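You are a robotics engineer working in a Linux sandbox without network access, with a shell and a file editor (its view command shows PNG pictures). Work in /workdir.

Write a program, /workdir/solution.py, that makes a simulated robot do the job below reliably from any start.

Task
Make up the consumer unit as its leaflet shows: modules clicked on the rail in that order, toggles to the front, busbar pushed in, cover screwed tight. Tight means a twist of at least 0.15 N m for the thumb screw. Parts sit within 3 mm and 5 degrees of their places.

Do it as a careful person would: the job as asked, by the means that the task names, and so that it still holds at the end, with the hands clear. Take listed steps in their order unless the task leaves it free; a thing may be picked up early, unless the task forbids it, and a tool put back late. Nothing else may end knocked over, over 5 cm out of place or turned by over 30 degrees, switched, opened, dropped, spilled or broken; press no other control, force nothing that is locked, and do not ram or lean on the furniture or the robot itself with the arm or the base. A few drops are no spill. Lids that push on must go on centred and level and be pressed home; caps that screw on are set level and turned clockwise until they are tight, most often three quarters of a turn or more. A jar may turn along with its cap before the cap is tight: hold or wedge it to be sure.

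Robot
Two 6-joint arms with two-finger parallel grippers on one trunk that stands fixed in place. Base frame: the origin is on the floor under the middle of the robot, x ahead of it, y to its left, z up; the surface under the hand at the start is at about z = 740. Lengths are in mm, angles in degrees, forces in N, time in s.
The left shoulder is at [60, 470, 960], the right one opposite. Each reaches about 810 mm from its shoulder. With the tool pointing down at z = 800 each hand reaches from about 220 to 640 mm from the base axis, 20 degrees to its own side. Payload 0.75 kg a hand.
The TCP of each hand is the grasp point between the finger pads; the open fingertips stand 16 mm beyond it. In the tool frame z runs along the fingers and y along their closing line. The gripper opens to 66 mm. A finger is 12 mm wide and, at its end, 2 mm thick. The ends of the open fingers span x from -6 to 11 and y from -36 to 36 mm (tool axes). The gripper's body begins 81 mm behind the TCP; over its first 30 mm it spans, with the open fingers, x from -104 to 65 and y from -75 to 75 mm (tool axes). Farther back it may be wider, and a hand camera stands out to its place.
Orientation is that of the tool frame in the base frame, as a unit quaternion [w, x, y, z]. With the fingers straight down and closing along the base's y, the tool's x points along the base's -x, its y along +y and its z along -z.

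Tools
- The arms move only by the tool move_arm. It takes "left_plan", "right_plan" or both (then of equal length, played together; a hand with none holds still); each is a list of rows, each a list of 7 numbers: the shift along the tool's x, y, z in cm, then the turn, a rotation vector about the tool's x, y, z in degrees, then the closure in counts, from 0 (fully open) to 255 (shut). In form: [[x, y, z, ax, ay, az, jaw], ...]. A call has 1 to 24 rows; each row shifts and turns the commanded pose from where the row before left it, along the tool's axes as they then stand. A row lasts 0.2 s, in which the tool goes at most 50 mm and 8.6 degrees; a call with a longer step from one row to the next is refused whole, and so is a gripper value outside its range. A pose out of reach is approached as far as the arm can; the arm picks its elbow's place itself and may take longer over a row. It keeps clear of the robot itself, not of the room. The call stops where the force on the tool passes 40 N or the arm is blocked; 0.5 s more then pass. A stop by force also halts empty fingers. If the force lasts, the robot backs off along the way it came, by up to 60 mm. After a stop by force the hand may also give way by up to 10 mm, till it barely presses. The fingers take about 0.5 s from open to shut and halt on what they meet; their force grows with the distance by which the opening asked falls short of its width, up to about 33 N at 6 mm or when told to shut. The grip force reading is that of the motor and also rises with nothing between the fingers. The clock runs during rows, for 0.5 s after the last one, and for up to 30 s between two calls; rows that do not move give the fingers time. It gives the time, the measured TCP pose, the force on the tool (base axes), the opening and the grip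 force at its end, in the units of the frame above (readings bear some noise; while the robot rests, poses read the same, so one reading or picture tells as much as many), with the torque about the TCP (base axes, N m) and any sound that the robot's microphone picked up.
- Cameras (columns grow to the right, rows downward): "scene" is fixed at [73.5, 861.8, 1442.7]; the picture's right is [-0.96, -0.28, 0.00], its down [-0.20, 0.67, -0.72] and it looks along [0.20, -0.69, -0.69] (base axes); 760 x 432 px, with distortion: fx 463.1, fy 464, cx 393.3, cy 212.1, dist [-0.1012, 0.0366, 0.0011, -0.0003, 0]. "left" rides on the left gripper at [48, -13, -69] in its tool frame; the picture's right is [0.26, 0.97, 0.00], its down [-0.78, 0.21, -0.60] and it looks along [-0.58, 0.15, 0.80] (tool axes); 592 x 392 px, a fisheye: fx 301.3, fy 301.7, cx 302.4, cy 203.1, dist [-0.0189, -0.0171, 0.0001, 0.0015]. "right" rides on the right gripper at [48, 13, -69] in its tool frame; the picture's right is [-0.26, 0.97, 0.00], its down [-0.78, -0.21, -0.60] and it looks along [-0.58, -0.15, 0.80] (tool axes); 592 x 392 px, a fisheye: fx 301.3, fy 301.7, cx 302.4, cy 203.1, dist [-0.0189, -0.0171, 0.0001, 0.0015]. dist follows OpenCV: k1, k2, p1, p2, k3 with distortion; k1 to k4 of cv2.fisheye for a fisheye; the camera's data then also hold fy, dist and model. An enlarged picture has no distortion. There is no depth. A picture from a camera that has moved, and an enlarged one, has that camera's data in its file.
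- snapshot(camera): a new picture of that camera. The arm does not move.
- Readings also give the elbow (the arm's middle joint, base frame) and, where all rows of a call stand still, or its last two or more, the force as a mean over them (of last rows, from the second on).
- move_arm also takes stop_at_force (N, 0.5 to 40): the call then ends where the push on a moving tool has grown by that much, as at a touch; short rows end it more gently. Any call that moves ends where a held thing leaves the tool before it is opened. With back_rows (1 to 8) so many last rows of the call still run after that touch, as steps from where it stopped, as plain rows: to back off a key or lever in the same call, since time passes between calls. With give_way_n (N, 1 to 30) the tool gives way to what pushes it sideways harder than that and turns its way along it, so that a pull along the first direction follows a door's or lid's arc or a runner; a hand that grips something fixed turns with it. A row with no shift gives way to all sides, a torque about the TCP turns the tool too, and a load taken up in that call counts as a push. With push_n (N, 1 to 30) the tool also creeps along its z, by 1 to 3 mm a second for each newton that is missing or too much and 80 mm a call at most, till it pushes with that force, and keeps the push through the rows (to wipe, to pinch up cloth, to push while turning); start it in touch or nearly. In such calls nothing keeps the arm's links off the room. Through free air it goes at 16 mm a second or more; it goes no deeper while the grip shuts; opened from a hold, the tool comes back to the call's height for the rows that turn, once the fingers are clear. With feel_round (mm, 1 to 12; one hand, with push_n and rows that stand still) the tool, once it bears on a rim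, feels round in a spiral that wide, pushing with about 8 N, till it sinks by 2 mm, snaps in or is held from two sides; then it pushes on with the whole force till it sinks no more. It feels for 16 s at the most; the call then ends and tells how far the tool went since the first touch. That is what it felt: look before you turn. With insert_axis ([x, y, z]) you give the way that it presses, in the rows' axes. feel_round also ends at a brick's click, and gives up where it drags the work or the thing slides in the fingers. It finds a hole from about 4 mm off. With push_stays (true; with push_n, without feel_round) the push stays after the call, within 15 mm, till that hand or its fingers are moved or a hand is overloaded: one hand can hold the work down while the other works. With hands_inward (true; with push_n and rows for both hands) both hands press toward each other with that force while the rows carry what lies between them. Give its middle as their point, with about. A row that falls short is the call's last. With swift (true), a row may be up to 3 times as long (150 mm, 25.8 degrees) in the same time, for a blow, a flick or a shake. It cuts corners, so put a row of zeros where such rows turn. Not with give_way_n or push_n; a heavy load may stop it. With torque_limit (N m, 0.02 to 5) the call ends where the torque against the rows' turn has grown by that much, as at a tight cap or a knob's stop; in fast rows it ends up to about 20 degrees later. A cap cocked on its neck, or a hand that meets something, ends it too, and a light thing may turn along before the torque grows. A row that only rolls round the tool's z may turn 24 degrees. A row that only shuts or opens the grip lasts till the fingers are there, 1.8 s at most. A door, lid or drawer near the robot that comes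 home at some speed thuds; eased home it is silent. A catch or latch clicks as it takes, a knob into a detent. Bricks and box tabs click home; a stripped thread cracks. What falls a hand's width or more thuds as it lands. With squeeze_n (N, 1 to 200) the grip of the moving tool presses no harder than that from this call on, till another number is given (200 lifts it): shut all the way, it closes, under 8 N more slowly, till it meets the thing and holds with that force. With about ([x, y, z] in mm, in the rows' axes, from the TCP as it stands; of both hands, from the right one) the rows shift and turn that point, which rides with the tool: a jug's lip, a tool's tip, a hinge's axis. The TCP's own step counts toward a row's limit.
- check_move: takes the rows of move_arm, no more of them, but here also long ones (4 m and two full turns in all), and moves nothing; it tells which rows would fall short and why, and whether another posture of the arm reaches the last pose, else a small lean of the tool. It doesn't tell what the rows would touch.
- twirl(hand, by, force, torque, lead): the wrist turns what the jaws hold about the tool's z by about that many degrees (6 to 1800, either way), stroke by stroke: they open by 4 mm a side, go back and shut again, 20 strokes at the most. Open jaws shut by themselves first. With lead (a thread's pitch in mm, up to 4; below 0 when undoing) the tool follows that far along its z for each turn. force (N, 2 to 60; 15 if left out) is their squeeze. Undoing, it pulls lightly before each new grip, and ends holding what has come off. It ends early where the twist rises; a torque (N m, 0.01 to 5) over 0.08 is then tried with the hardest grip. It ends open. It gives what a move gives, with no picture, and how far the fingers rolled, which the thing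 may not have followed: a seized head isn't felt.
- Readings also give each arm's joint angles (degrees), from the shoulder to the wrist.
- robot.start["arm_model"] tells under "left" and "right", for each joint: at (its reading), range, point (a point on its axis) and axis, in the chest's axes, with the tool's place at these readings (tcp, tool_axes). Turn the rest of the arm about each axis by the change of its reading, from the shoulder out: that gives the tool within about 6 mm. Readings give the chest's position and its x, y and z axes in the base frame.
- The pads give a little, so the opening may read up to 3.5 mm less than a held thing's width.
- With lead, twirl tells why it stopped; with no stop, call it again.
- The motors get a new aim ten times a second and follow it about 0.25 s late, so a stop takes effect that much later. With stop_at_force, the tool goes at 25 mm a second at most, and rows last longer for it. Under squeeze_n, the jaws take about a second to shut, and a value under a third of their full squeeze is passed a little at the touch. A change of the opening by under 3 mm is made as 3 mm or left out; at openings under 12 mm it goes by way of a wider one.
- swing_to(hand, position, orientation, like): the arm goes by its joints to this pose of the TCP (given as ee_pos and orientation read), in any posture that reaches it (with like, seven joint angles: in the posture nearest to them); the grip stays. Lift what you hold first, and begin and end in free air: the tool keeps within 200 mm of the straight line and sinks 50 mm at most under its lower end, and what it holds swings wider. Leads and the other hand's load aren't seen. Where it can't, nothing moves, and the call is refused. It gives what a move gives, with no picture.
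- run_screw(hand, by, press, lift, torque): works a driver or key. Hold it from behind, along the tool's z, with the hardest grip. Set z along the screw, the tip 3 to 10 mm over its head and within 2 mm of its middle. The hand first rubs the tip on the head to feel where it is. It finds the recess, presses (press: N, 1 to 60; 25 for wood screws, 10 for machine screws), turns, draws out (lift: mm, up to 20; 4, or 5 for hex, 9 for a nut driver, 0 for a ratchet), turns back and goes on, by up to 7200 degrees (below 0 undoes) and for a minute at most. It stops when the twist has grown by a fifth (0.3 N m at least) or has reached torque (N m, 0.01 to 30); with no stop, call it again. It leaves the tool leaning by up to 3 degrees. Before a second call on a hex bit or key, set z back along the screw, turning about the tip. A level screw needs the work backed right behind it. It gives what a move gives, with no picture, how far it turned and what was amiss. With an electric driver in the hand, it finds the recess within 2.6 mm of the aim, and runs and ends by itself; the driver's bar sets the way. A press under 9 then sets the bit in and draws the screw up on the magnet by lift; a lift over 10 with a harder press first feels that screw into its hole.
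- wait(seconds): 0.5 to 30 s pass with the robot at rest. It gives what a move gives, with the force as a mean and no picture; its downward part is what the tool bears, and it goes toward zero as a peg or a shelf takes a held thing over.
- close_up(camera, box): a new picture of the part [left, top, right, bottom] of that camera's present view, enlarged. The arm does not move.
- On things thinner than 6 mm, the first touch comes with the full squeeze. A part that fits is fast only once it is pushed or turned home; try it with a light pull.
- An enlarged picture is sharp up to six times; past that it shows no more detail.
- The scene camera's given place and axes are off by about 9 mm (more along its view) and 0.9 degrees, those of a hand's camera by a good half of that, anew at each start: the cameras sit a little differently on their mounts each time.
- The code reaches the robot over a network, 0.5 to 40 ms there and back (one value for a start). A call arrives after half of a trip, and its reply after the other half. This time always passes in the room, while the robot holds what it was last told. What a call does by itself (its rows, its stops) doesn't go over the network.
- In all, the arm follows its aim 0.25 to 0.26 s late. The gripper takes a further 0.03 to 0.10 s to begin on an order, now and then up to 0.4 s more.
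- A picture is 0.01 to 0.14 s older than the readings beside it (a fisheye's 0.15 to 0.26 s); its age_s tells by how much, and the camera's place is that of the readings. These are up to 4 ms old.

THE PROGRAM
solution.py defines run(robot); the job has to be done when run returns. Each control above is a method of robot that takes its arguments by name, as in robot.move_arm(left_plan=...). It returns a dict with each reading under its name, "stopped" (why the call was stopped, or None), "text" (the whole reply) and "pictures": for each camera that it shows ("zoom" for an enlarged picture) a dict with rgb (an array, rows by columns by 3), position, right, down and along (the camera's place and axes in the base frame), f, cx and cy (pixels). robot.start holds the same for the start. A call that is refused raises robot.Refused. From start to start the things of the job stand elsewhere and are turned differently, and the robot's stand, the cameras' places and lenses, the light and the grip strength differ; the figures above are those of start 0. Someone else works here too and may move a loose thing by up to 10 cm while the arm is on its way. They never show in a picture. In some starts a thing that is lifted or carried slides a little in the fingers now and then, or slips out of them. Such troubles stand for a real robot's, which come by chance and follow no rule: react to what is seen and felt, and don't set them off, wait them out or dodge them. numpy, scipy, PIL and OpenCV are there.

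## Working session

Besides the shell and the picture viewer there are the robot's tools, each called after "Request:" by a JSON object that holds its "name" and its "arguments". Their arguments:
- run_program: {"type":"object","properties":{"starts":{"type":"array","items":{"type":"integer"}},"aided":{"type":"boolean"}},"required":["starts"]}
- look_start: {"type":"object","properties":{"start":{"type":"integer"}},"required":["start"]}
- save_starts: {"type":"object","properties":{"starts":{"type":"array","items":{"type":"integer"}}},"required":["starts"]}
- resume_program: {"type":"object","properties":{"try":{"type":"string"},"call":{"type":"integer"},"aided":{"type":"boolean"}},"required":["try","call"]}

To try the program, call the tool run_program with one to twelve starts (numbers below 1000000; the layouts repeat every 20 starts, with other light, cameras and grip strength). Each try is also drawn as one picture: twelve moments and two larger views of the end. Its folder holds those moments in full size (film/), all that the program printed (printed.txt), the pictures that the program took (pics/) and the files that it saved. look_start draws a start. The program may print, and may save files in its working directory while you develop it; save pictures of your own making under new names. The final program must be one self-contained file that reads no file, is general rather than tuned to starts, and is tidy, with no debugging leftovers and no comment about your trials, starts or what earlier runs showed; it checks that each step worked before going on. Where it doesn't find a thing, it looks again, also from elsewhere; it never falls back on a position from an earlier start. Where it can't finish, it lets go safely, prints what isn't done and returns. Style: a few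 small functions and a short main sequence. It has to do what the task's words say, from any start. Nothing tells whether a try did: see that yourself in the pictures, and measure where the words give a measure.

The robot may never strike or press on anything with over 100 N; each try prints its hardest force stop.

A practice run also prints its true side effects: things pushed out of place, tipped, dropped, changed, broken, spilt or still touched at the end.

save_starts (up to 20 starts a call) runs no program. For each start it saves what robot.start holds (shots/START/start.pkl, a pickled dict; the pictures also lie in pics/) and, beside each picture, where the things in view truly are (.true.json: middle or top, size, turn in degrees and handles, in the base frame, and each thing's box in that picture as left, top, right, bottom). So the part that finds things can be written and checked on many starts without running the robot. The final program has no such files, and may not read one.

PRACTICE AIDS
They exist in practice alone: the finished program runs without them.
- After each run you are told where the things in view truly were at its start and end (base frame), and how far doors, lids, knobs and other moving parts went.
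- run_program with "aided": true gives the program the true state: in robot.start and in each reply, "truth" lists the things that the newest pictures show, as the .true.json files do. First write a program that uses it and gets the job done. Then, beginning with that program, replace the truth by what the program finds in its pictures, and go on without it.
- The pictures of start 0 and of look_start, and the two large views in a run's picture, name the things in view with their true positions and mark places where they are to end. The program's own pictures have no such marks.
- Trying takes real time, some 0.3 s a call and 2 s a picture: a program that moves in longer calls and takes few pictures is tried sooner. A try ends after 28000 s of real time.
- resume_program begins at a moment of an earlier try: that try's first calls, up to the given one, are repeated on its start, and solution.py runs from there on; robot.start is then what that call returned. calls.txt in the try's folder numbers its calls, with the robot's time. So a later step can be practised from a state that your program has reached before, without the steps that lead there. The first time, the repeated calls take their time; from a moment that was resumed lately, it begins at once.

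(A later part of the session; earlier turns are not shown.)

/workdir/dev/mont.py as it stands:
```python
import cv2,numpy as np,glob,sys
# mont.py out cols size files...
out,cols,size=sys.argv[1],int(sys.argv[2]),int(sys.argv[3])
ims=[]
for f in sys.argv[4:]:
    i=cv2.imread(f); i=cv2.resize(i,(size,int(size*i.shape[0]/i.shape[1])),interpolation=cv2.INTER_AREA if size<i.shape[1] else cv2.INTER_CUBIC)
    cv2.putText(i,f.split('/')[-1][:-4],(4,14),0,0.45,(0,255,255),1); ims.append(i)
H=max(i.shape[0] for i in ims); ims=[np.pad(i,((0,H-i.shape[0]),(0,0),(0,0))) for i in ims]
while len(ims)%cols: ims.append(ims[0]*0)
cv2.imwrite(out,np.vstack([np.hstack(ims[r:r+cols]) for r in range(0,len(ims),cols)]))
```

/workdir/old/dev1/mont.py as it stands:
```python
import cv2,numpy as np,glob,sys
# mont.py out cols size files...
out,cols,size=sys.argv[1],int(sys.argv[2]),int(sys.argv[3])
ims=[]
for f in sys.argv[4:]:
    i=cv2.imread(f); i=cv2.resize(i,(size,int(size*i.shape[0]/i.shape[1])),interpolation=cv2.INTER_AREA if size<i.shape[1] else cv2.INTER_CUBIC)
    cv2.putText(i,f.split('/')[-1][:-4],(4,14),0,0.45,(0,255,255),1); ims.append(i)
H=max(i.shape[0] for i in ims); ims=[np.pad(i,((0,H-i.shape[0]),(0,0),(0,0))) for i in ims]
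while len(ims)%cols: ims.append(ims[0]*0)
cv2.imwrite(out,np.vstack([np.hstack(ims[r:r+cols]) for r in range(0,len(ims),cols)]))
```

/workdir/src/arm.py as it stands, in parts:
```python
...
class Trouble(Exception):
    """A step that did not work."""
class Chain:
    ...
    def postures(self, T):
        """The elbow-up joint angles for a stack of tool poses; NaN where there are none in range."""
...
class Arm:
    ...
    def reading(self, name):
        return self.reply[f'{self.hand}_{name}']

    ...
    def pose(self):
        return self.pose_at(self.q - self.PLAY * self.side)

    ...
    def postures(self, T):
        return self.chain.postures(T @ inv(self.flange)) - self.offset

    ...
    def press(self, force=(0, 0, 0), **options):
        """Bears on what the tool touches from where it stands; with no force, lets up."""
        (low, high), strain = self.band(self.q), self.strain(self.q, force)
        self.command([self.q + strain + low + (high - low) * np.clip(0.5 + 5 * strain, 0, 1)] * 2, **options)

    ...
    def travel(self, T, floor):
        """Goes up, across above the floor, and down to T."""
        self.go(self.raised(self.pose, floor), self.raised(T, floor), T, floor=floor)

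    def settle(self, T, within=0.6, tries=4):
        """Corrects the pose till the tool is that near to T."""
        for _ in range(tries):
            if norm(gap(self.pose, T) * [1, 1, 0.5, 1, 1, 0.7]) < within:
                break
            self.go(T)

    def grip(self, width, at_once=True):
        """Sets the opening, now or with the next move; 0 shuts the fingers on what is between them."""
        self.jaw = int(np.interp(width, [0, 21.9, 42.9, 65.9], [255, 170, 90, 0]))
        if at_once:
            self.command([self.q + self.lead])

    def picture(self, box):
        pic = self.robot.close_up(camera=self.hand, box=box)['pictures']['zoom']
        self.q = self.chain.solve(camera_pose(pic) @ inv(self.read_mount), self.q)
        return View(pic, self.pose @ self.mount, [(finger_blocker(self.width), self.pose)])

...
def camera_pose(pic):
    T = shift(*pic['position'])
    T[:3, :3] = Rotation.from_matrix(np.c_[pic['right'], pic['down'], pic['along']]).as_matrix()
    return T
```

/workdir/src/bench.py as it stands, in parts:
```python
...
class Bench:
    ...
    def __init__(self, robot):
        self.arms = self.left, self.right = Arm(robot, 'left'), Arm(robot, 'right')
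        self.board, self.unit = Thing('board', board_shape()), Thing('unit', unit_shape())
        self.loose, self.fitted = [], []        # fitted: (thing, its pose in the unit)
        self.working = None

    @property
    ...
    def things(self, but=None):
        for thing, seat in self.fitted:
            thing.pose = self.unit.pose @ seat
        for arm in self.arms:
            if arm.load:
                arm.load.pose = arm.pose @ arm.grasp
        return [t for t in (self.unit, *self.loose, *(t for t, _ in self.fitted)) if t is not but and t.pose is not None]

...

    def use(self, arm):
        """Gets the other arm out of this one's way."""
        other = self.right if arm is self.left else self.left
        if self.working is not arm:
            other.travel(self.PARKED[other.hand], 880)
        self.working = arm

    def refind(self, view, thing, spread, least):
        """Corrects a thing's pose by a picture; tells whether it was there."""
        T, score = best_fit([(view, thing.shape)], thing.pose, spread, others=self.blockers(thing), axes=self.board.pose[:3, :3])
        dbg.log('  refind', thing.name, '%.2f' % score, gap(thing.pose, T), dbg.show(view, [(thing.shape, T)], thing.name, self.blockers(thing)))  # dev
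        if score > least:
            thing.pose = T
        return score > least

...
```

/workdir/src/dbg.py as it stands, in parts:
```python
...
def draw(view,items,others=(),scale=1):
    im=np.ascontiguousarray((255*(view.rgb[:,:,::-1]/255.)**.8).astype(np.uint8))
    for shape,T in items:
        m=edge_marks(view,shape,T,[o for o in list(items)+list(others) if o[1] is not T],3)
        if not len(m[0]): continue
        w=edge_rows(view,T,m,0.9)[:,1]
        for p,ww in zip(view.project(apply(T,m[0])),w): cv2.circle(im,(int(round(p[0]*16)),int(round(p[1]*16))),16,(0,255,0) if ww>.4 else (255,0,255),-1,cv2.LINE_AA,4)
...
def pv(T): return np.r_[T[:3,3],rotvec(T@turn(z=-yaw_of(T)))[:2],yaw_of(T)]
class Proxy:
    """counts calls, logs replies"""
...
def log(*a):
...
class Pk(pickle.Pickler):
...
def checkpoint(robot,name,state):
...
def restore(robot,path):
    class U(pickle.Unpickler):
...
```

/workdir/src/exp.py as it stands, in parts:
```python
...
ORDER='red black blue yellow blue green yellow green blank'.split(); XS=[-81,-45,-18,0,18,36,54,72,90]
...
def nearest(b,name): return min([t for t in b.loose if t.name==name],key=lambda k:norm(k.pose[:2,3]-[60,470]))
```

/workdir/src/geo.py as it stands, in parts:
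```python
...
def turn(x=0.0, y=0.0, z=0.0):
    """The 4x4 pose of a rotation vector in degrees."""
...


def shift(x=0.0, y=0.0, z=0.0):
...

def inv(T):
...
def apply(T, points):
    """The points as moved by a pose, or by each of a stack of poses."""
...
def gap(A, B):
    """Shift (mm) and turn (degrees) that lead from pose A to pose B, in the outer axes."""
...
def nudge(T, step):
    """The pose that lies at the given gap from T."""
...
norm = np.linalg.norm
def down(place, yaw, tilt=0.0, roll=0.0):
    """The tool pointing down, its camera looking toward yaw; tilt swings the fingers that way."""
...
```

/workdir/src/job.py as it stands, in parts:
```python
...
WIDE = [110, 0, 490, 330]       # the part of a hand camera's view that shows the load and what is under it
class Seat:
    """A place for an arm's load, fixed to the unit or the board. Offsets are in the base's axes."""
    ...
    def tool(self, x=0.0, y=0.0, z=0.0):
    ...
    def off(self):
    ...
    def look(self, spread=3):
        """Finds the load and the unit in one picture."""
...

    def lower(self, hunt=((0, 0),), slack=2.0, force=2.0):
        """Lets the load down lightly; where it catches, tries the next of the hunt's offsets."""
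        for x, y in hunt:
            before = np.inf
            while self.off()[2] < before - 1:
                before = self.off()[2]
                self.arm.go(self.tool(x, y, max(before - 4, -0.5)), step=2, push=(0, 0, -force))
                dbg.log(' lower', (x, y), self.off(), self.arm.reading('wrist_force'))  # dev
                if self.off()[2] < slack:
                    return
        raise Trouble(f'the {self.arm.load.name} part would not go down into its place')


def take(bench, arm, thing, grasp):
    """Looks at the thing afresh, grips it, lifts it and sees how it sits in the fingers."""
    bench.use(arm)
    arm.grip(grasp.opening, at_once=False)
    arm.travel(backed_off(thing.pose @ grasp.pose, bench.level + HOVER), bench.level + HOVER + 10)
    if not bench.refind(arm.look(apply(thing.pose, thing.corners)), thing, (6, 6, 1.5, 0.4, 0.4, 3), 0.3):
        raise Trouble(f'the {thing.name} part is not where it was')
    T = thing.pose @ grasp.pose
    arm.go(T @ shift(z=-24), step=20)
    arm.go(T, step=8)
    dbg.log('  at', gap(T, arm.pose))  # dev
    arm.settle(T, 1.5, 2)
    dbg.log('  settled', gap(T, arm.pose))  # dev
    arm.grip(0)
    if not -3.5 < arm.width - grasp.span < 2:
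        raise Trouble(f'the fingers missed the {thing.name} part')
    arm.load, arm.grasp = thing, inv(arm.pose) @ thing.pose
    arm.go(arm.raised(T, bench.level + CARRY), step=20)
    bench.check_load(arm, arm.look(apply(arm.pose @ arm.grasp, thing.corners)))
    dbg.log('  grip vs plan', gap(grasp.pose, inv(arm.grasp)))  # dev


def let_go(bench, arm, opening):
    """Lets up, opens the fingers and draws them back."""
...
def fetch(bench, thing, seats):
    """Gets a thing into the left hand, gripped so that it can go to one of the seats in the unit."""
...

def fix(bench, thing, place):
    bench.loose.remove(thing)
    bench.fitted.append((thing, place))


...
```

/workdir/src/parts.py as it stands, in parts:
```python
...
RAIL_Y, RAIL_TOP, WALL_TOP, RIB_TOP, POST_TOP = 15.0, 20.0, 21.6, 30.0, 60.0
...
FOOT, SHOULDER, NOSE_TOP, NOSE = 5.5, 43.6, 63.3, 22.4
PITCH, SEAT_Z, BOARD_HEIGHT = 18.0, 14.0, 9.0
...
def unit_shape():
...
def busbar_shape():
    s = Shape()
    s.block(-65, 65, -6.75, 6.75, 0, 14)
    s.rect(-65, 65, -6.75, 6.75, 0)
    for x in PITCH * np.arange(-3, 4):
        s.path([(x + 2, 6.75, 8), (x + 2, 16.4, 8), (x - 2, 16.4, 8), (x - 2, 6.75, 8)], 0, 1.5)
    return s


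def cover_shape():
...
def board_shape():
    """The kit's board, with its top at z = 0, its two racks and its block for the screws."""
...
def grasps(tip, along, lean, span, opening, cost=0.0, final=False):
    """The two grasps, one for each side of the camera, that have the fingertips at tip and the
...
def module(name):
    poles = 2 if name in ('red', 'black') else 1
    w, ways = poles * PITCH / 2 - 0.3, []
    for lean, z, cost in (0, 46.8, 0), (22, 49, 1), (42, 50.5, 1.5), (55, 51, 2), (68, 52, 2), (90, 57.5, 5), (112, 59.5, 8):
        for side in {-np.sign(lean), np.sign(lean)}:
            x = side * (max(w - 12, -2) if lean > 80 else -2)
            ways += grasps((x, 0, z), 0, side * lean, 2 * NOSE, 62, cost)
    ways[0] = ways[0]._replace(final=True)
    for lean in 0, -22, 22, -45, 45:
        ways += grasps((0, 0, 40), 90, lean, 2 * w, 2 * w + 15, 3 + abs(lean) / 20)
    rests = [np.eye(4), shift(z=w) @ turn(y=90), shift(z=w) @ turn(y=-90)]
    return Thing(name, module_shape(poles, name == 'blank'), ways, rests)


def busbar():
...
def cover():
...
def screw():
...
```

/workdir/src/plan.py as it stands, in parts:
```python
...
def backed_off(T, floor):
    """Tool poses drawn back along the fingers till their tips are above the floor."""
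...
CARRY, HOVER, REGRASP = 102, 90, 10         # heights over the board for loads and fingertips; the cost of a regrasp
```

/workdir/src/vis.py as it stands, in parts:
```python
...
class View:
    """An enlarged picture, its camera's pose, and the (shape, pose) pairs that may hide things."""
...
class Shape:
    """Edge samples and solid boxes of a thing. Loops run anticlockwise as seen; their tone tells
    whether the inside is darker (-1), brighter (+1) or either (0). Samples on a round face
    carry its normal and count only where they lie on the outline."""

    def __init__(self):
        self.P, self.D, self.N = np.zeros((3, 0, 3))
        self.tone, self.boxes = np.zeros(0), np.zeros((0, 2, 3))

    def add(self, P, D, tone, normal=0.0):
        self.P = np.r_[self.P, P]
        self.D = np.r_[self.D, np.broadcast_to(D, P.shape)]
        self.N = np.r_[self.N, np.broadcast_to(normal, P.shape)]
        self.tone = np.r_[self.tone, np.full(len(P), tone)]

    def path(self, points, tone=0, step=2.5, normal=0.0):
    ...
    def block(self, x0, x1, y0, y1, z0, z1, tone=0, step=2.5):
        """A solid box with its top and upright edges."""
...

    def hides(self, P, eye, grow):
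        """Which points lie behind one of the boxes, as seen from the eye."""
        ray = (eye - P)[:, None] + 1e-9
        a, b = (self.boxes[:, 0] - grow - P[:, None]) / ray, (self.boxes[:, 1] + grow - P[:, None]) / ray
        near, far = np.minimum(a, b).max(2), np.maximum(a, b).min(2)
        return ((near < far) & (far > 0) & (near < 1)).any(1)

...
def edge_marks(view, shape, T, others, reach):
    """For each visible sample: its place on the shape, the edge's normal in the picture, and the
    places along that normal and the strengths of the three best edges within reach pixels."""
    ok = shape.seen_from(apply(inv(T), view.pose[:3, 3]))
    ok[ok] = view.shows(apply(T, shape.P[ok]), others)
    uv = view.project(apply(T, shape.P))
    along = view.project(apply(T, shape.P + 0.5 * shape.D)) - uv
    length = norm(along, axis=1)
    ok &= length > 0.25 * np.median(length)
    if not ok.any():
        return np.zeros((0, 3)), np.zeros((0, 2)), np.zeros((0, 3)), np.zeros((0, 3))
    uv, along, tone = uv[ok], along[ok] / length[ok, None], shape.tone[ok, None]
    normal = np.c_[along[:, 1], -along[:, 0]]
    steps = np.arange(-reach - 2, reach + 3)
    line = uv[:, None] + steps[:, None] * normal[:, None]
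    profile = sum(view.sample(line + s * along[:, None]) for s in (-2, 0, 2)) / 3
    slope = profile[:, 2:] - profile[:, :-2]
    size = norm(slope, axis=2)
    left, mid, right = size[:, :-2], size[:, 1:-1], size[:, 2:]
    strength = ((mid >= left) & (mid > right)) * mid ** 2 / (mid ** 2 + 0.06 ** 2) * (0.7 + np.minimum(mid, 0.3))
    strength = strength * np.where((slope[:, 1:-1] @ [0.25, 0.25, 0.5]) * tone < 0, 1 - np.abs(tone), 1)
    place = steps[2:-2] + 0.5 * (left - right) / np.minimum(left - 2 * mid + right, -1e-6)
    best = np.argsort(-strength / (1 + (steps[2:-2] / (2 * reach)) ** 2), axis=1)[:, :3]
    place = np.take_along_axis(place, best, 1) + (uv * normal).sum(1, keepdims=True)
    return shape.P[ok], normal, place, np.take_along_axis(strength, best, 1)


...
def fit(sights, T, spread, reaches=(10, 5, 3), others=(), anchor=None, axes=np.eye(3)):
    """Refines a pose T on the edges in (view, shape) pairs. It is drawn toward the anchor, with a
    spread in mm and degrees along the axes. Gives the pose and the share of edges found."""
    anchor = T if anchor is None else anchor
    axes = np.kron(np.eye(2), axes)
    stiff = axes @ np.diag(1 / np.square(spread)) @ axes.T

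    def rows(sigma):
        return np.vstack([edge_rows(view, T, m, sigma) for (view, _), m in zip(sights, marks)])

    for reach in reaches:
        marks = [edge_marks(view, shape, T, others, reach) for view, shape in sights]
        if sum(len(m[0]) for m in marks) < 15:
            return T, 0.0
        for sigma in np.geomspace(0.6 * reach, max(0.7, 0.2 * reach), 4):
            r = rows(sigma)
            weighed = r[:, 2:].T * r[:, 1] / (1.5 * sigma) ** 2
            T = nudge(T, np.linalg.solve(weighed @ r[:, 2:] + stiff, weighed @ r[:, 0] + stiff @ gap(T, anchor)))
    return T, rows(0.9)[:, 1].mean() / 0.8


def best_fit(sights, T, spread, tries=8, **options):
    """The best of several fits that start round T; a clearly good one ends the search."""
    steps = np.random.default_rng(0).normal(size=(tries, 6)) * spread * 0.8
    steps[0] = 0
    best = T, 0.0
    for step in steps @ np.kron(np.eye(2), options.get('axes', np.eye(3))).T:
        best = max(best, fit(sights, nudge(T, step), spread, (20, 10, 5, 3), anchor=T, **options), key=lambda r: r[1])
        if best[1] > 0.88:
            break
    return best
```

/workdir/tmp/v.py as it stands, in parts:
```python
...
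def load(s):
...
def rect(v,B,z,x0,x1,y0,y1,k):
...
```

```bash
cd /workdir && python3 - <<'E'
s=open('src/vis.py').read()
s=s.replace('''    def hides(self''','''    def join(self, other, offset):
        """Takes in another shape that has been fixed to this one at an offset."""
        self.add(other.P + offset, other.D, other.tone, other.N)
        self.boxes = np.r_[self.boxes, other.boxes + offset]
        buried = ((self.P[:, None] > self.boxes[:, 0] + 0.2) & (self.P[:, None] < self.boxes[:, 1] - 0.2)).all(2).any(1)
        self.P, self.D, self.N, self.tone = (a[~buried] for a in (self.P, self.D, self.N, self.tone))

    def hides(self''')
open('src/vis.py','w').write(s)
s=open('src/parts.py').read()
s=s.replace('''    for lean, z, cost in (0, 46.8, 0), (22, 49, 1),''','''    ways += grasps((3.5, 0, 49), 0, 0, 2 * NOSE, 62, 0, True)[:1] + grasps((0, 0, 48), 0, 0, 2 * NOSE, 62)[1:]
    for lean, z, cost in (22, 49, 1),''')
s=s.replace("        for side in {-np.sign(lean), np.sign(lean)}:","        for side in -1, 1:").replace("    ways[0] = ways[0]._replace(final=True)\n","")
open('src/parts.py','w').write(s)
s=open('src/bench.py').read()
s=s.replace("        self.loose, self.fitted = [], []        # fitted: (thing, its pose in the unit)\n        self.working = None\n","        self.loose, self.working = [], None\n")
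s=s.replace('''        for thing, seat in self.fitted:
            thing.pose = self.unit.pose @ seat
''','').replace("(self.unit, *self.loose, *(t for t, _ in self.fitted))","(self.unit, *self.loose)")
s=s.replace('''    def use(self''','''    def fitted(self, thing, place):
        """From now on the thing is part of the unit."""
        self.loose.remove(thing)
        self.unit.shape.join(thing.shape, place[:3, 3])

    def use(self''')
open('src/bench.py','w').write(s)
s=open('src/job.py').read()
a=s.index("    def lower("); b=s.index("def take(")
s=s[:a]+'''    def lower(self, hunt=((0, 0),), slack=2.0, force=2.0):
        """Lets the load down lightly; where it catches, lifts it a little and tries the hunt's next offset."""
        trim = np.zeros(2)
        for i, offset in enumerate(hunt):
            if i:
                self.arm.go(self.tool(*(offset + trim), self.off()[2] + 5), step=2.5)
            before = np.inf
            while self.off()[2] < before - 1.5:
                before = self.off()[2]
                self.arm.go(self.tool(*(offset + trim), max(before - 4, -0.5)), step=2, push=(0, 0, -force))
                dbg.log(' lower', offset + trim, self.off(), self.arm.reading('wrist_force'))  # dev
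                if self.off()[2] < slack:
                    return
            trim = (trim + 0.7 * (offset - self.off()[:2])).clip(-3, 3)
        raise Trouble(f'the {self.arm.load.name} part would not go down into its place')


'''+s[b:]
a=s.index("def fix("); 
s=s[:a]+'''def press_home(arm, direction):
    """Presses harder and harder till something snaps in; tells whether it did."""
    arm.sounds = ''
    for force in range(8, 29, 4):
        before = arm.pose  # dev
        arm.press(force * direction)
        dbg.log(' press', force, gap(before, arm.pose)[:3], arm.reading('wrist_force'), arm.sounds)  # dev
        if arm.sounds:
            break
    arm.press()
    return bool(arm.sounds)


# ---------------------------------------------------------------- the steps

def click_on(bench, thing, x):
    """Clicks a module on the rail."""
    arm, place = bench.left, shift(x, RAIL_Y, SEAT_Z)
    grasp = fetch(bench, thing, place[None])
    seat = Seat(bench, arm, bench.unit, place)
    arm.travel(seat.tool(5, 0, 88), bench.level + CARRY)
    seat.look(6)
    arm.go(seat.tool(4, 2, 27), step=20)
    seat.look()
    arm.go(seat.tool(0.4, 2, 24), seat.tool(0.4, 1.5, 14), seat.tool(0.4, 0, 9), step=4)
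    seat.look()
    seat.lower([(0.4, 0), (0.4, 0), (0.4, -1), (0.4, 1), (0, -2), (0, 2)], slack=2.5)
    if not press_home(arm, -bench.unit.pose[:3, 2]):
        raise Trouble(f'the {thing.name} module did not click')
    seat.look()
    let_go(bench, arm, grasp.opening)
    bench.fitted(thing, place)


def lay_busbar(bench, bar):
    arm, place = bench.left, shift(BUSBAR_X, -52, RIB_TOP)
    fetch(bench, bar, place[None])
    seat = Seat(bench, arm, bench.unit, place)
    arm.travel(seat.tool(0, 0, 72), bench.level + CARRY)
    seat.look(6)
    arm.go(seat.tool(0, 0, 34), step=20)
    seat.look()
    arm.go(seat.tool(0, 0, 7), step=6)
    seat.look()
    arm.settle(seat.tool(0, 0, 5), 1.0, 2)
    seat.lower(slack=1.5)
    seat.look()
    let_go(bench, arm, 20)


BUSBAR_X = 18
'''
open('src/job.py','w').write(s)
s=open('src/exp.py').read()
s+='''def refresh(b):
    for t in b.loose:
        n=busbar() if t.name=='busbar' else cover() if t.name=='cover' else screw() if t.name=='screw' else module(t.name)
        t.shape,t.grasps,t.rests,t.corners=n.shape,n.grasps,n.rests,n.corners
    if 'fitted' in b.__dict__:
        for t,p in b.__dict__.pop('fitted'): b.unit.shape.join(t.shape,np.r_[XS[np.argmin(abs(np.array(XS)-p[0,3]))],15,14])
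    return b
'''
open('src/exp.py','w').write(s)
E
grep CHECK runs/017_start19/dev.log | tail -1
cat > solution.py <<'E'
import sys; sys.path.insert(0,'/workdir/src')
from exp import *
def run(robot):
    robot=Proxy(robot); b=refresh(restore(robot,'/workdir/runs/017_start19/ck_m6.pkl'))
    for i,(n,x) in list(enumerate(zip(ORDER,XS)))[7:]:
        click_on(b,nearest(b,n),x); checkpoint(robot,f'm{i}',b)
    bar=nearest(b,'busbar'); lay_busbar(b,bar); checkpoint(robot,'laid',b)
    L=b.left; U=b.unit
    def tip(y,z): return U.pose@shift(18,y,z)@down((0,0,0),-90,-15)@shift(-7.35,0,-16.4)
    L.grip(44,False); L.travel(tip(-66,70),b.level+95)
    def see():
        v=L.picture(WIDE); b.refind(v,U,(3,3,1.5,.3,.3,1),.5); b.refind(v,bar,(3,6,1,1,1,2),.3); log('BAR',pv(inv(U.pose)@bar.pose),'tip',apply(inv(U.pose)@L.pose,[7.35,0,16.4]))
    see(); L.go(tip(-66,36),step=8); see()
    for y in (-58,-52,-47,-43,-40):
        L.go(tip(y,36),step=3); see(); log(y,L.reading('wrist_force'),L.sounds)
    checkpoint(robot,'touch',b)
    L.sounds=''
    for f in range(4,29,4):
        L.press(f*U.pose[:3,1]); log(f,L.reading('wrist_force'),L.sounds); u=U.pose; see()
        if L.sounds or norm(gap(u,U.pose)[:2])>4: break
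    L.press(); L.go(tip(-50,38),tip(-55,90),step=10); see(); checkpoint(robot,'pushed',b)
E
```

```text
CHECKPOINT m6 call 216
```

Request:
{"name": "resume_program", "arguments": {"try": "017_start19", "call": 216}}

```text
start 19: the program crashed; ended at 450 s after 70 calls; force stops 1, the hardest at 46 N; side effects: none; picture: runs/018_start19/film.png
truly, at the start (base frame, mm): consumer unit middle [292.0, 330.0, 779.0], turned -90.0 degrees; comb busbar middle [442.0, 360.0, 756.0], turned -90.0 degrees; unit cover middle [301.0, 615.0, 778.0], turned -90.0 degrees; red main switch middle [398.0, 140.0, 785.0], turned -90.0 degrees; black trip switch middle [263.0, 90.0, 785.0], turned -90.0 degrees; blue breaker middle [399.0, 30.0, 785.0], turned -90.0 degrees; yellow breaker middle [399.0, -65.0, 785.0], turned -90.0 degrees; blue breaker middle [264.0, -20.0, 785.0], turned -90.0 degrees; green breaker middle [398.0, 80.0, 785.0], turned -90.0 degrees; yellow breaker middle [263.0, 150.0, 785.0], turned -90.0 degrees; green breaker middle [264.0, 30.0, 785.0], turned -90.0 degrees; blank module middle [399.0, -20.0, 781.0], turned -90.0 degrees; thumb screw middle [438.0, 255.0, 765.0], turned -90.0 degrees; thumb screw middle [438.0, 202.0, 765.0], turned -90.0 degrees; consumer unit kit board middle [322.0, 330.0, 751.0], turned -90.0 degrees; consumer unit leaflet middle [650.0, 337.0, 873.0], turned -99.0 degrees
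truly, at the end (base frame, mm): consumer unit middle [292.0, 330.0, 779.0], turned -90.0 degrees; comb busbar middle [430.0, 359.0, 756.0], turned -82.0 degrees; unit cover middle [301.0, 615.0, 778.0], turned -90.0 degrees; red main switch middle [307.0, 411.0, 799.0], turned -90.0 degrees; black trip switch middle [307.0, 375.0, 799.0], turned -90.0 degrees; blue breaker middle [307.0, 312.0, 799.0], turned -89.0 degrees; yellow breaker middle [307.0, 276.0, 799.0], turned -90.0 degrees; blue breaker middle [307.0, 348.0, 799.0], turned -89.0 degrees; green breaker middle [307.0, 258.0, 799.0], turned -90.0 degrees; yellow breaker middle [307.0, 330.0, 799.0], turned -90.0 degrees; green breaker middle [307.0, 294.0, 799.0], turned -90.0 degrees; blank module middle [307.0, 240.0, 795.0], turned -90.0 degrees; thumb screw middle [438.0, 256.0, 765.0], turned -90.0 degrees; thumb screw middle [438.0, 203.0, 765.0], turned -90.0 degrees; consumer unit kit board middle [322.0, 330.0, 751.0], turned -90.0 degrees; consumer unit leaflet middle [650.0, 337.0, 873.0], turned -99.0 degrees
Traceback (most recent call last):
  File "solution.py", line 7, in run
    bar=nearest(b,'busbar'); lay_busbar(b,bar); checkpoint(robot,'laid',b)
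                             ~~~~~~~~~~^^^^^^^
  File "/workdir/src/job.py", line 138, in lay_busbar
    fetch(bench, bar, place[None])
    ~~~~~^^^^^^^^^^^^^^^^^^^^^^^^^
  File "/workdir/src/job.py", line 95, in fetch
    take(bench, arm, thing, grasp)
    ~~~~^^^^^^^^^^^^^^^^^^^^^^^^^^
  File "/workdir/src/job.py", line 60, in take
    arm.grip(0)
    ~~~~~~~~^^^
  File "/workdir/src/arm.py", line 212, in grip
    self.command([self.q + self.lead])
    ~~~~~~~~~~~~^^^^^^^^^^^^^^^^^^^^^^
  File "/workdir/src/arm.py", line 130, in command
    raise Trouble(f'the {self.hand} arm was stopped: {self.reply["stopped"]}')
arm.Trouble: the left arm was stopped: stopped in row 1 (left hand): the force on the tool passed its limit at 46 N (the readings are from after the stop); the commanded pose is now the measured one
```

```bash
cd /workdir && cat > dev/brief.sh <<'E'
grep -v "refind\|held\|  at\|settled\|grip vs\|CHECK" $1 | sed 's/\[ */[/g; s/  */ /g' | awk '/^TAKE/{printf "\n%s %s t=%s:",$2,$3,$NF;next} /put down/{printf " PUT";next} /^ off/{gsub(/\[/,""); printf " off(%.1f %.1f %.1f)",$2,$3,$4;next} /^ lower/{gsub(/[\[\](),]/,""); printf " L(%.1f %.1f %.1f)",$4,$5,$6;next} /^ press/{gsub(/[\[\](),]/,""); printf " P%s",$2;next} {printf "\n%s",$0}'; echo
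E
sh dev/brief.sh runs/018_start19/dev.log; tail -5 runs/018_start19/dev.log; tail -6 runs/018_start19/calls.log; ls runs/018_start19/ov | tail -3;  python3 dev/mont.py tmp/a.png 2 592 $(ls runs/018_start19/ov/* | tail -2)
```

```text
green left t=321.7: off(6.6 -2.8 89.1) off(4.7 4.1 29.8) off(-0.4 1.4 8.3) L(-1.2 -0.2 3.2) L(-1.9 0.2 1.0) P8 off(-1.1 0.3 0.4)
blank right t=278.4: PUT L(1.6 0.2 -1.8)
blank left t=361.5: off(7.4 -2.6 88.8) off(4.0 -0.3 26.7) off(-1.2 0.7 9.4) L(-2.4 -1.1 4.2) L(-1.2 -0.1 1.7) P8 P12 off(-0.7 -0.1 0.0)
busbar left t=441.8:
CHECKPOINT m8 call 280
TAKE busbar left [438.14 363.31 749.1    0.     0.   -89.56] tool z [-0.  0. -1.] (13.5, 42, 0.0, True) t 441.8
  refind busbar 0.82 [-6.22  3.76 -6.9  -0.5  -0.92  0.1 ] 109
  at [-0.08  1.06  2.86  0.16  0.2   0.  ]
  settled [-0.28  0.97  1.82  0.01 -0.29 -0.04]
280 441.8 move_arm {'left_plan': 4} [304.6, 240.4, 853.7] F [-1.0, -1.4, -8.8] M [-0.29, -0.2, 0.06] w 61.9 0.1 
281 444.6 move_arm {'left_plan': 11} [441.2, 369.4, 855.2] F [1.3, -1.8, 5.3] M [0.05, 0.38, 0.04] w 41.9 0.0 
283 446.8 move_arm {'left_plan': 7} [435.6, 378.4, 787.1] F [3.1, -1.5, 3.8] M [-0.02, 0.36, 0.06] w 41.9 0.1 
284 448.7 move_arm {'left_plan': 7} [434.4, 375.8, 766.2] F [0.1, 1.6, 11.0] M [0.12, 0.62, -0.03] w 41.9 0.2 
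285 449.6 move_arm {'left_plan': 2} [434.8, 375.9, 766.3] F [3.4, 2.4, 20.1] M [0.18, 1.15, -0.06] w 42.6 1.3 
286 450.5 move_arm {'left_plan': 1} [427.3, 375.5, 765.8] F [-9.5, 1.4, 5.8] M [-0.02, -0.23, 0.09] w 25.6 0.0 {'stopped': 'stopped in row 1 (left hand): the force on the tool passed its limit at 46 N (the readings are from after the stop); the commanded pose is now the measured one'}
107_held.jpg
108_unit.jpg
109_busbar.jpg
```

View /workdir/tmp/a.png

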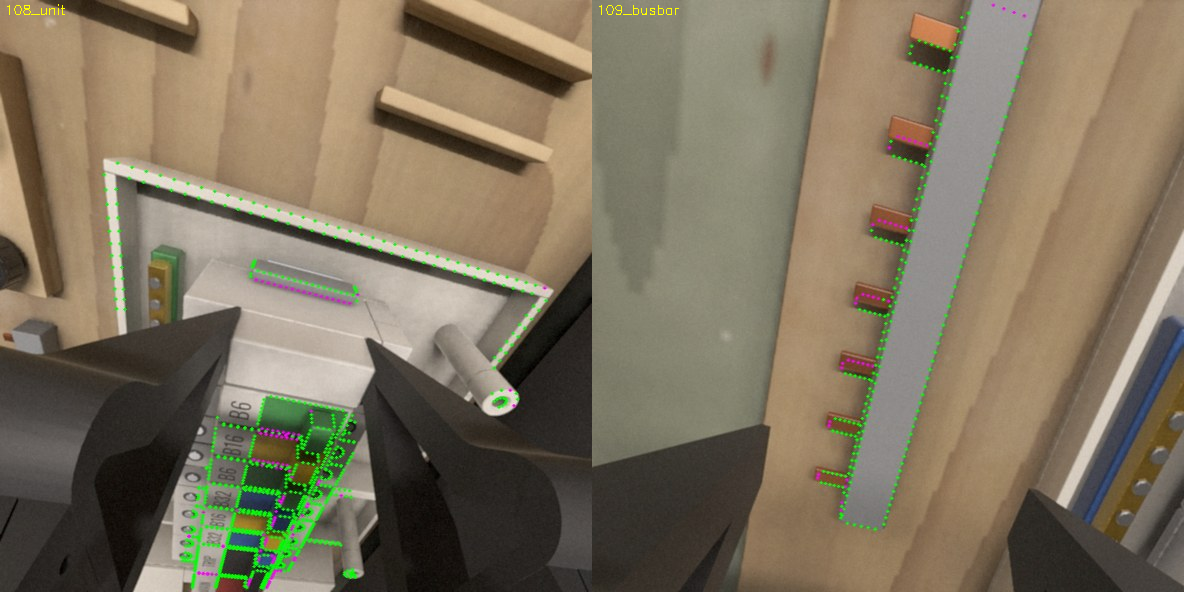

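```bash
cd /workdir && cat >> src/dbg.py <<'E'
def pic(path):
    import json
    j=json.load(open(path+'.json')); j['rgb']=cv2.imread(path+'.png')[:,:,::-1]
    return View(j,camera_pose(j))
def parfit(views,make,par,names,Ts,spread,rounds=3,step=.4):
    """coordinate search on shape parameters; one pose per view"""
    par=dict(par)
    def sc(p):
        sh=make(**p); out=[fit([(v,sh)],T,spread,(5,3)) for v,T in zip(views,Ts)]
        return np.mean([o[1] for o in out]),[o[0] for o in out]
    best,Ts=sc(par)
    for r in range(rounds):
        for n in names:
            for d in (step,-step,3*step,-3*step):
                while True:
                    p=dict(par); p[n]+=d; s,T2=sc(p)
                    if s>best+1e-4: best,par,Ts=s,p,T2
                    else: break
        step/=2
    return par,best,Ts
E
cat > tmp/bb.py <<'E'
import sys; sys.path.insert(0,'/workdir/src')
from dbg import *
v=pic('runs/018_start19/pics/282_zoom')
def make(w=6.75,h=14,tw=1,z0=4.5,z1=9.5,ty=16.4,L=65):
    s=Shape(); s.block(-L,L,-w,w,0,h); s.rect(-L,L,-w,w,0)
    for x in 18*np.arange(-3,4):
        s.block(x-tw,x+tw,w,ty,z0,z1,0,1.2); s.rect(x-tw,x+tw,w,ty,z0,0,1.2)
    return s
T0=shift(442,368,749)@turn(z=-90)
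T,sc=best_fit([(v,make())],T0,(8,8,5,2,2,3),tries=60); print(sc,pv(T))
par,b,Ts=parfit([v],make,dict(w=6.75,h=14,tw=1,z0=4.5,z1=9.5,ty=16.4,L=65),['tw','z0','z1','ty','w','L'],[T],(8,8,5,2,2,3)); print(par,b,pv(Ts[0]))
im=draw(v,[(make(**par),Ts[0])]); cv2.imwrite('tmp/a.png',cv2.resize(im[:,180:480],None,fx=2,fy=2,interpolation=cv2.INTER_CUBIC))
E
ls runs/018_start19/pics | tail -2; python3 tmp/bb.py
```

```text
323_zoom.json
323_zoom.pngTraceback (most recent call last):
  File "/workdir/tmp/bb.py", line 3, in <module>
    v=pic('runs/018_start19/pics/282_zoom')
  File "/workdir/src/dbg.py", line 51, in pic
    j=json.load(open(path+'.json')); j['rgb']=cv2.imread(path+'.png')[:,:,::-1]
                ~~~~^^^^^^^^^^^^^^
FileNotFoundError: [Errno 2] No such file or directory: 'runs/018_start19/pics/282_zoom.json'
```

```bash
cd /workdir && sed -i 's/282_zoom/323_zoom/' tmp/bb.py && python3 tmp/bb.py && tail -4 runs/018_start19/calls.txt
```

```text
0.7104400288382636 [439.16 362.69 744.12  -1.21   1.05 -91.64]
{'w': 6.449999999999999, 'h': 14, 'tw': 1.9000000000000001, 'z0': 6.500000000000001, 'z1': 7.1000000000000005, 'ty': 16.599999999999998, 'L': 64.19999999999999} 0.9413218104502608 [439.53 363.19 741.66  -2.99  -3.03 -91.61]
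283 446.8 s move_arm
284 448.7 s move_arm
285 449.6 s move_arm
286 450.5 s move_arm
```

View /workdir/tmp/a.png

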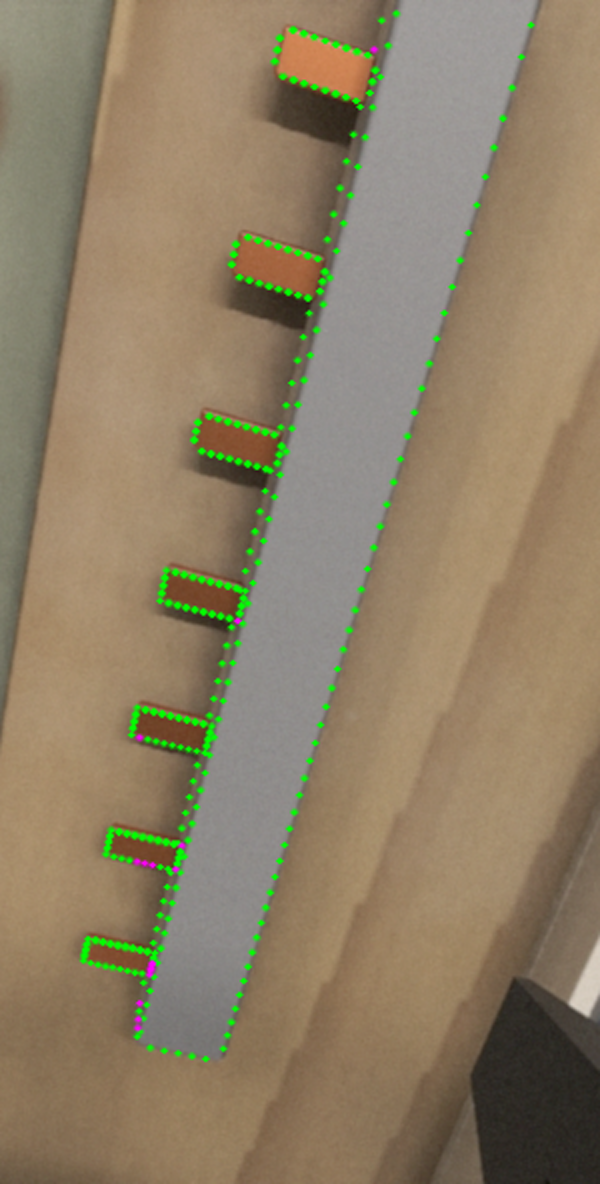

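```bash
cd /workdir && python3 - <<'E'
s=open('src/vis.py').read()
s=s.replace("            weighed = r[:, 2:].T * r[:, 1] / (1.5 * sigma) ** 2\n","            weighed = r[:, 2:].T * r[:, 1] / (1.5 * sigma) ** 2 * min(1, 40 * 3 / reach / len(r))\n")
s=s.replace("    return T, rows(0.9)[:, 1].mean() / 0.8\n","    return T, rows(0.9)[:, 1].mean() / 0.8 - 0.004 * gap(T, anchor) @ stiff @ gap(T, anchor)\n")
open('tmp/vis_new.py','w').write(s)
E
cat > tmp/bb.py <<'E'
import sys; sys.path.insert(0,'/workdir/src')
from dbg import *
import vis
v=pic('runs/018_start19/pics/323_zoom'); sh=busbar_shape()
T,sc=fit([(v,sh)],shift(439.53,363.19,741.66)@turn(-3,3,0)@turn(z=-91.6),(8,8,5,2,2,3)); T,sc=best_fit([(v,sh)],T,(3,3,3,2,2,2),tries=30); print(sc,pv(T))
import importlib.util
def mod(code):
    m=type(sys)('m'); exec(code,m.__dict__); return m
new=open('tmp/vis_new.py').read()
rng=np.random.default_rng(0); D=rng.normal(size=(30,6))*[4,4,1.5,.4,.4,1]
for name,m in [('old',vis),('new',mod(new)),('new10',mod(new.replace('40 * 3 / reach','10 * 3 / reach'))),('new200',mod(new.replace('40 * 3 / reach','200 * 3 / reach')))]:
    t=time.time(); R=[m.best_fit([(v,sh)],nudge(T,d),(6,6,1.5,.4,.4,3)) for d in D]
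    e=np.array([gap(T,r[0]) for r in R]); bad=norm(e[:,:3],axis=1)>2
    print(name,'bad',bad.sum(),'rms good',np.sqrt((e[~bad]**2).mean(0)),'scores',np.array([r[1] for r in R])[~bad].mean(),np.array([r[1] for r in R])[bad],time.time()-t)
E
python3 tmp/bb.py
```

```text
0.8298978116481893 [438.95 366.68 733.15  -2.32  -3.   -91.61]
old bad 12 rms good [0.04 0.04 0.15 0.22 0.22 0.01] scores 0.8214623846314679 [0.83 0.69 0.84 0.69 0.83 0.68 0.73 0.83 0.83 0.73 0.73 0.83] 2.9313724040985107
new bad 9 rms good [0.05 0.14 0.44 0.37 0.29 0.02] scores 0.808153256616808 [0.72 0.74 0.72 0.74 0.67 0.73 0.75 0.73 0.72] 3.1097073554992676
new10 bad 19 rms good [0.08 0.08 0.78 0.47 0.35 0.03] scores 0.801369035824845 [0.72 0.27 0.74 0.46 0.72 0.72 0.71 0.73 0.65 0.73 0.74 0.28 0.74 0.72 0.73 0.28 0.74 0.74 0.7 ] 2.9406981468200684
new200 bad 8 rms good [0.04 0.04 0.15 0.25 0.22 0.02] scores 0.8130970508939974 [0.72 0.71 0.8  0.66 0.73 0.8  0.73 0.72] 2.9142229557037354
```

```bash
cd /workdir && cat > tmp/bb2.py <<'E'
import sys; sys.path.insert(0,'/workdir/src')
from dbg import *
v=pic('runs/018_start19/pics/323_zoom'); sh=busbar_shape()
T,sc=fit([(v,sh)],shift(438.95,366.68,733.15)@turn(-2.3,-3,0)@turn(z=-91.6),(8,8,5,2,2,3))
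T1,sc1=best_fit([(v,sh)],shift(439.5,363.2,741.66)@turn(-3,-3,0)@turn(z=-91.6),(1,1,.3,1,1,1),tries=20); print(sc,pv(T),sc1,pv(T1))
ims=[cv2.resize(draw(v,[(sh,X)])[:,180:480],None,fx=2,fy=2,interpolation=cv2.INTER_CUBIC) for X in(T,T1)]
cv2.imwrite('tmp/a.png',np.hstack(ims))
E
python3 tmp/bb2.py
```

```text
0.8242398450419453 [438.98 366.71 733.    -2.15  -3.19 -91.63] 0.8075822655317618 [439.19 363.04 741.23  -3.15  -0.97 -91.43]
```

View /workdir/tmp/a.png

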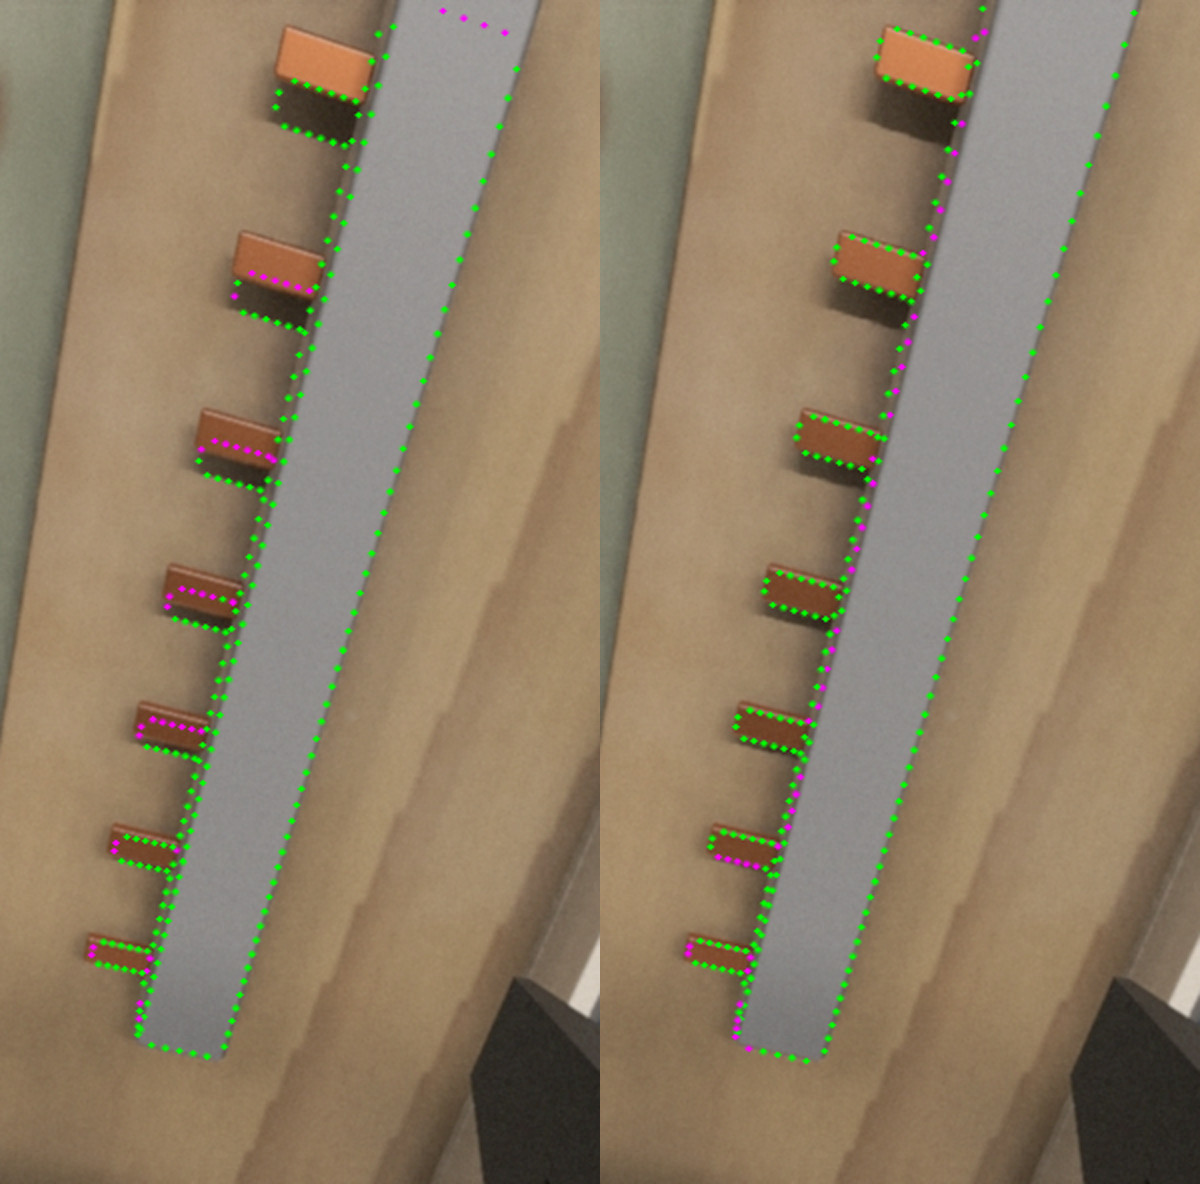

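```bash
cd /workdir && python3 - <<'E'
s=open('tmp/vis_new.py').read().replace("40 * 3 / reach","400 / reach")
s=s.replace('''Loops run anticlockwise as seen; their tone tells
    whether the inside is darker (-1), brighter (+1) or either (0). Samples on a round face
    carry its normal and count only where they lie on the outline."""''','''Loops run anticlockwise as seen; their tone tells
    whether the inside is darker (-1), brighter (+1), either (0), or by which colour it differs.
    Samples on a round face carry its normal and count only where they lie on the outline."""''')
s=s.replace('''        self.P, self.D, self.N = np.zeros((3, 0, 3))
        self.tone, self.boxes = np.zeros(0), np.zeros((0, 2, 3))''','''        self.P, self.D, self.N, self.tone = np.zeros((4, 0, 3))
        self.boxes = np.zeros((0, 2, 3))''')
s=s.replace("        self.tone = np.r_[self.tone, np.full(len(P), tone)]","        self.tone = np.r_[self.tone, np.broadcast_to(tone if np.ndim(tone) else np.array([0.5, 0.5, 1]) * tone, P.shape)]")
s=s.replace("    strength = strength * np.where((slope[:, 1:-1] @ [0.25, 0.25, 0.5]) * tone < 0, 1 - np.abs(tone), 1)","    strength = strength * np.where((slope[:, 1:-1] * tone).sum(2) < 0, 1 - np.abs(tone).max(2), 1)")
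open('src/vis.py','w').write(s)
s=open('src/parts.py').read()
s=s.replace('''    s.block(-65, 65, -6.75, 6.75, 0, 14)
    s.rect(-65, 65, -6.75, 6.75, 0)
''','''    s.block(-64.6, 64.6, -6.6, 6.6, 0, 14, (0, 0, 0), 1.5)
    s.rect(-64.6, 64.6, -6.6, 6.6, 0, 0, 4)
''').replace("s.path([(x + 2, 6.75, 8), (x + 2, 16.4, 8), (x - 2, 16.4, 8), (x - 2, 6.75, 8)], 0, 1.5)","s.path([(x + 2, 7, 7.3), (x + 2, 16.7, 7.3), (x - 2, 16.7, 7.3), (x - 2, 7, 7.3)], (1, -1, 0), 1.2)").replace("(0, 0, 0), 1.5)","0, 2)")
open('src/parts.py','w').write(s)
E
cat > tmp/bb.py <<'E'
import sys; sys.path.insert(0,'/workdir/src')
from dbg import *
v=pic('runs/018_start19/pics/323_zoom'); sh=busbar_shape()
T,sc=best_fit([(v,sh)],shift(439.5,363.2,741.66)@turn(-3,-3,0)@turn(z=-91.6),(2,2,2,2,2,1),tries=20); print(sc,pv(T))
rng=np.random.default_rng(0); D=rng.normal(size=(40,6))*[4,4,1.5,.4,.4,1]
t=time.time(); R=[best_fit([(v,sh)],nudge(T,d),(6,6,1.5,.4,.4,3)) for d in D]
e=np.array([gap(T,r[0]) for r in R]); bad=norm(e[:,:3],axis=1)>2
print('bad',bad.sum(),'rms good',np.sqrt((e[~bad]**2).mean(0)),'scores',np.array([r[1] for r in R])[~bad].mean(),np.array([r[1] for r in R])[bad],time.time()-t); print(D[bad],e[bad])
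E
python3 tmp/bb.py
```

```text
0.9058748759392534 [439.43 363.26 741.02  -2.21  -2.95 -91.62]
bad 4 rms good [0.05 0.04 0.15 0.31 0.29 0.02] scores 0.895377757887874 [0.75 0.55 0.55 0.76] 1.2066102027893066
[[ 0.2   8.01  0.28 -0.25 -0.15 -1.09]
 [-1.15  6.3  -0.65 -0.29  0.1   1.03]
 [-9.46  4.91  0.51  0.17  0.15  0.38]
 [ 0.54  9.24 -1.18  0.23 -0.08  0.57]] [[ 0.53 18.   -0.61 -0.06 -0.05 -0.02]
 [ 0.28 13.97 -1.9  -0.04  0.1  -0.02]
 [-0.05  2.7  -1.57  0.27  0.1  -0.04]
 [ 0.5  18.18 -1.02  0.35 -0.03 -0.04]]
```

```bash
cd /workdir && python3 - <<'E'
s=open('src/exp.py').read()
s=s[:s.index("    if 'fitted' in b.__dict__")]+'''    b.unit.shape=unit_shape(); b.board.shape=board_shape(); names=[t.name for t in b.loose]
    for n,x in list(zip(ORDER,XS))[:9-sum(n in ORDER for n in names)]: b.unit.shape.join(module(n).shape,np.r_[x,15,14])
    if 'busbar' not in names: b.unit.shape.join(busbar_shape(),np.r_[18,-32.6,30])
    if 'cover' not in names: b.unit.shape.join(cover_shape(),np.r_[0,0,WALL_TOP])
    return b
'''
open('src/exp.py','w').write(s)
s=open('src/job.py').read()
s=s.replace('''    arm.travel(backed_off(thing.pose @ grasp.pose, bench.level + HOVER), bench.level + HOVER + 10)
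''','''    hover = backed_off(thing.pose @ grasp.pose, bench.level + HOVER)
    aside = hover @ shift(np.clip(apply(inv(grasp.pose), thing.corners)[:, 0].max() - 35, 0, 45))
    arm.travel(hover if np.isnan(arm.postures(aside)).any() else aside, bench.level + HOVER + 10)
''')
s=s.replace("    arm.go(T @ shift(z=-24), step=20)\n","    arm.go(backed_off(T, bench.level + HOVER), T @ shift(z=-24), step=20)\n")
open('src/job.py','w').write(s)
s=open('src/vis.py').read().replace("def best_fit(sights, T, spread, tries=8,","def best_fit(sights, T, spread, tries=12,")
open('src/vis.py','w').write(s)
s=open('solution.py').read()
s=s.replace("017_start19/ck_m6","018_start19/ck_m8").replace("[7:]","[9:]")
open('solution.py','w').write(s)
E
```

```text
(no output)
```

Request:
{"name": "resume_program", "arguments": {"try": "018_start19", "call": 280}}

```text
start 19: the program ran to its end; ended at 550 s after 52 calls; force stops 0; side effects: none; picture: runs/019_start19/film.png
truly, at the start (base frame, mm): consumer unit middle [292.0, 330.0, 779.0], turned -90.0 degrees; comb busbar middle [442.0, 360.0, 756.0], turned -90.0 degrees; unit cover middle [301.0, 615.0, 778.0], turned -90.0 degrees; red main switch middle [398.0, 140.0, 785.0], turned -90.0 degrees; black trip switch middle [263.0, 90.0, 785.0], turned -90.0 degrees; blue breaker middle [399.0, 30.0, 785.0], turned -90.0 degrees; yellow breaker middle [399.0, -65.0, 785.0], turned -90.0 degrees; blue breaker middle [264.0, -20.0, 785.0], turned -90.0 degrees; green breaker middle [398.0, 80.0, 785.0], turned -90.0 degrees; yellow breaker middle [263.0, 150.0, 785.0], turned -90.0 degrees; green breaker middle [264.0, 30.0, 785.0], turned -90.0 degrees; blank module middle [399.0, -20.0, 781.0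], turned -90.0 degrees; thumb screw middle [438.0, 255.0, 765.0], turned -90.0 degrees; thumb screw middle [438.0, 202.0, 765.0], turned -90.0 degrees; consumer unit kit board middle [322.0, 330.0, 751.0], turned -90.0 degrees; consumer unit leaflet middle [650.0, 337.0, 873.0], turned -99.0 degrees
truly, at the end (base frame, mm): consumer unit middle [294.0, 330.0, 779.0], turned -90.0 degrees; comb busbar middle [266.0, 312.0, 786.0], turned -90.0 degrees; unit cover middle [302.0, 615.0, 778.0], turned -90.0 degrees; red main switch middle [309.0, 411.0, 799.0], turned -90.0 degrees; black trip switch middle [309.0, 375.0, 799.0], turned -89.0 degrees; blue breaker middle [309.0, 312.0, 799.0], turned -89.0 degrees; yellow breaker middle [309.0, 276.0, 799.0], turned -89.0 degrees; blue breaker middle [309.0, 348.0, 799.0], turned -89.0 degrees; green breaker middle [310.0, 258.0, 799.0], turned -90.0 degrees; yellow breaker middle [309.0, 330.0, 799.0], turned -89.0 degrees; green breaker middle [309.0, 294.0, 799.0], turned -90.0 degrees; blank module middle [309.0, 240.0, 795.0], turned -90.0 degrees; thumb screw middle [438.0, 256.0, 765.0], turned -90.0 degrees; thumb screw middle [439.0, 203.0, 765.0], turned -90.0 degrees; consumer unit kit board middle [323.0, 330.0, 751.0], turned -90.0 degrees; consumer unit leaflet middle [650.0, 337.0, 873.0], turned -99.0 degrees
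```

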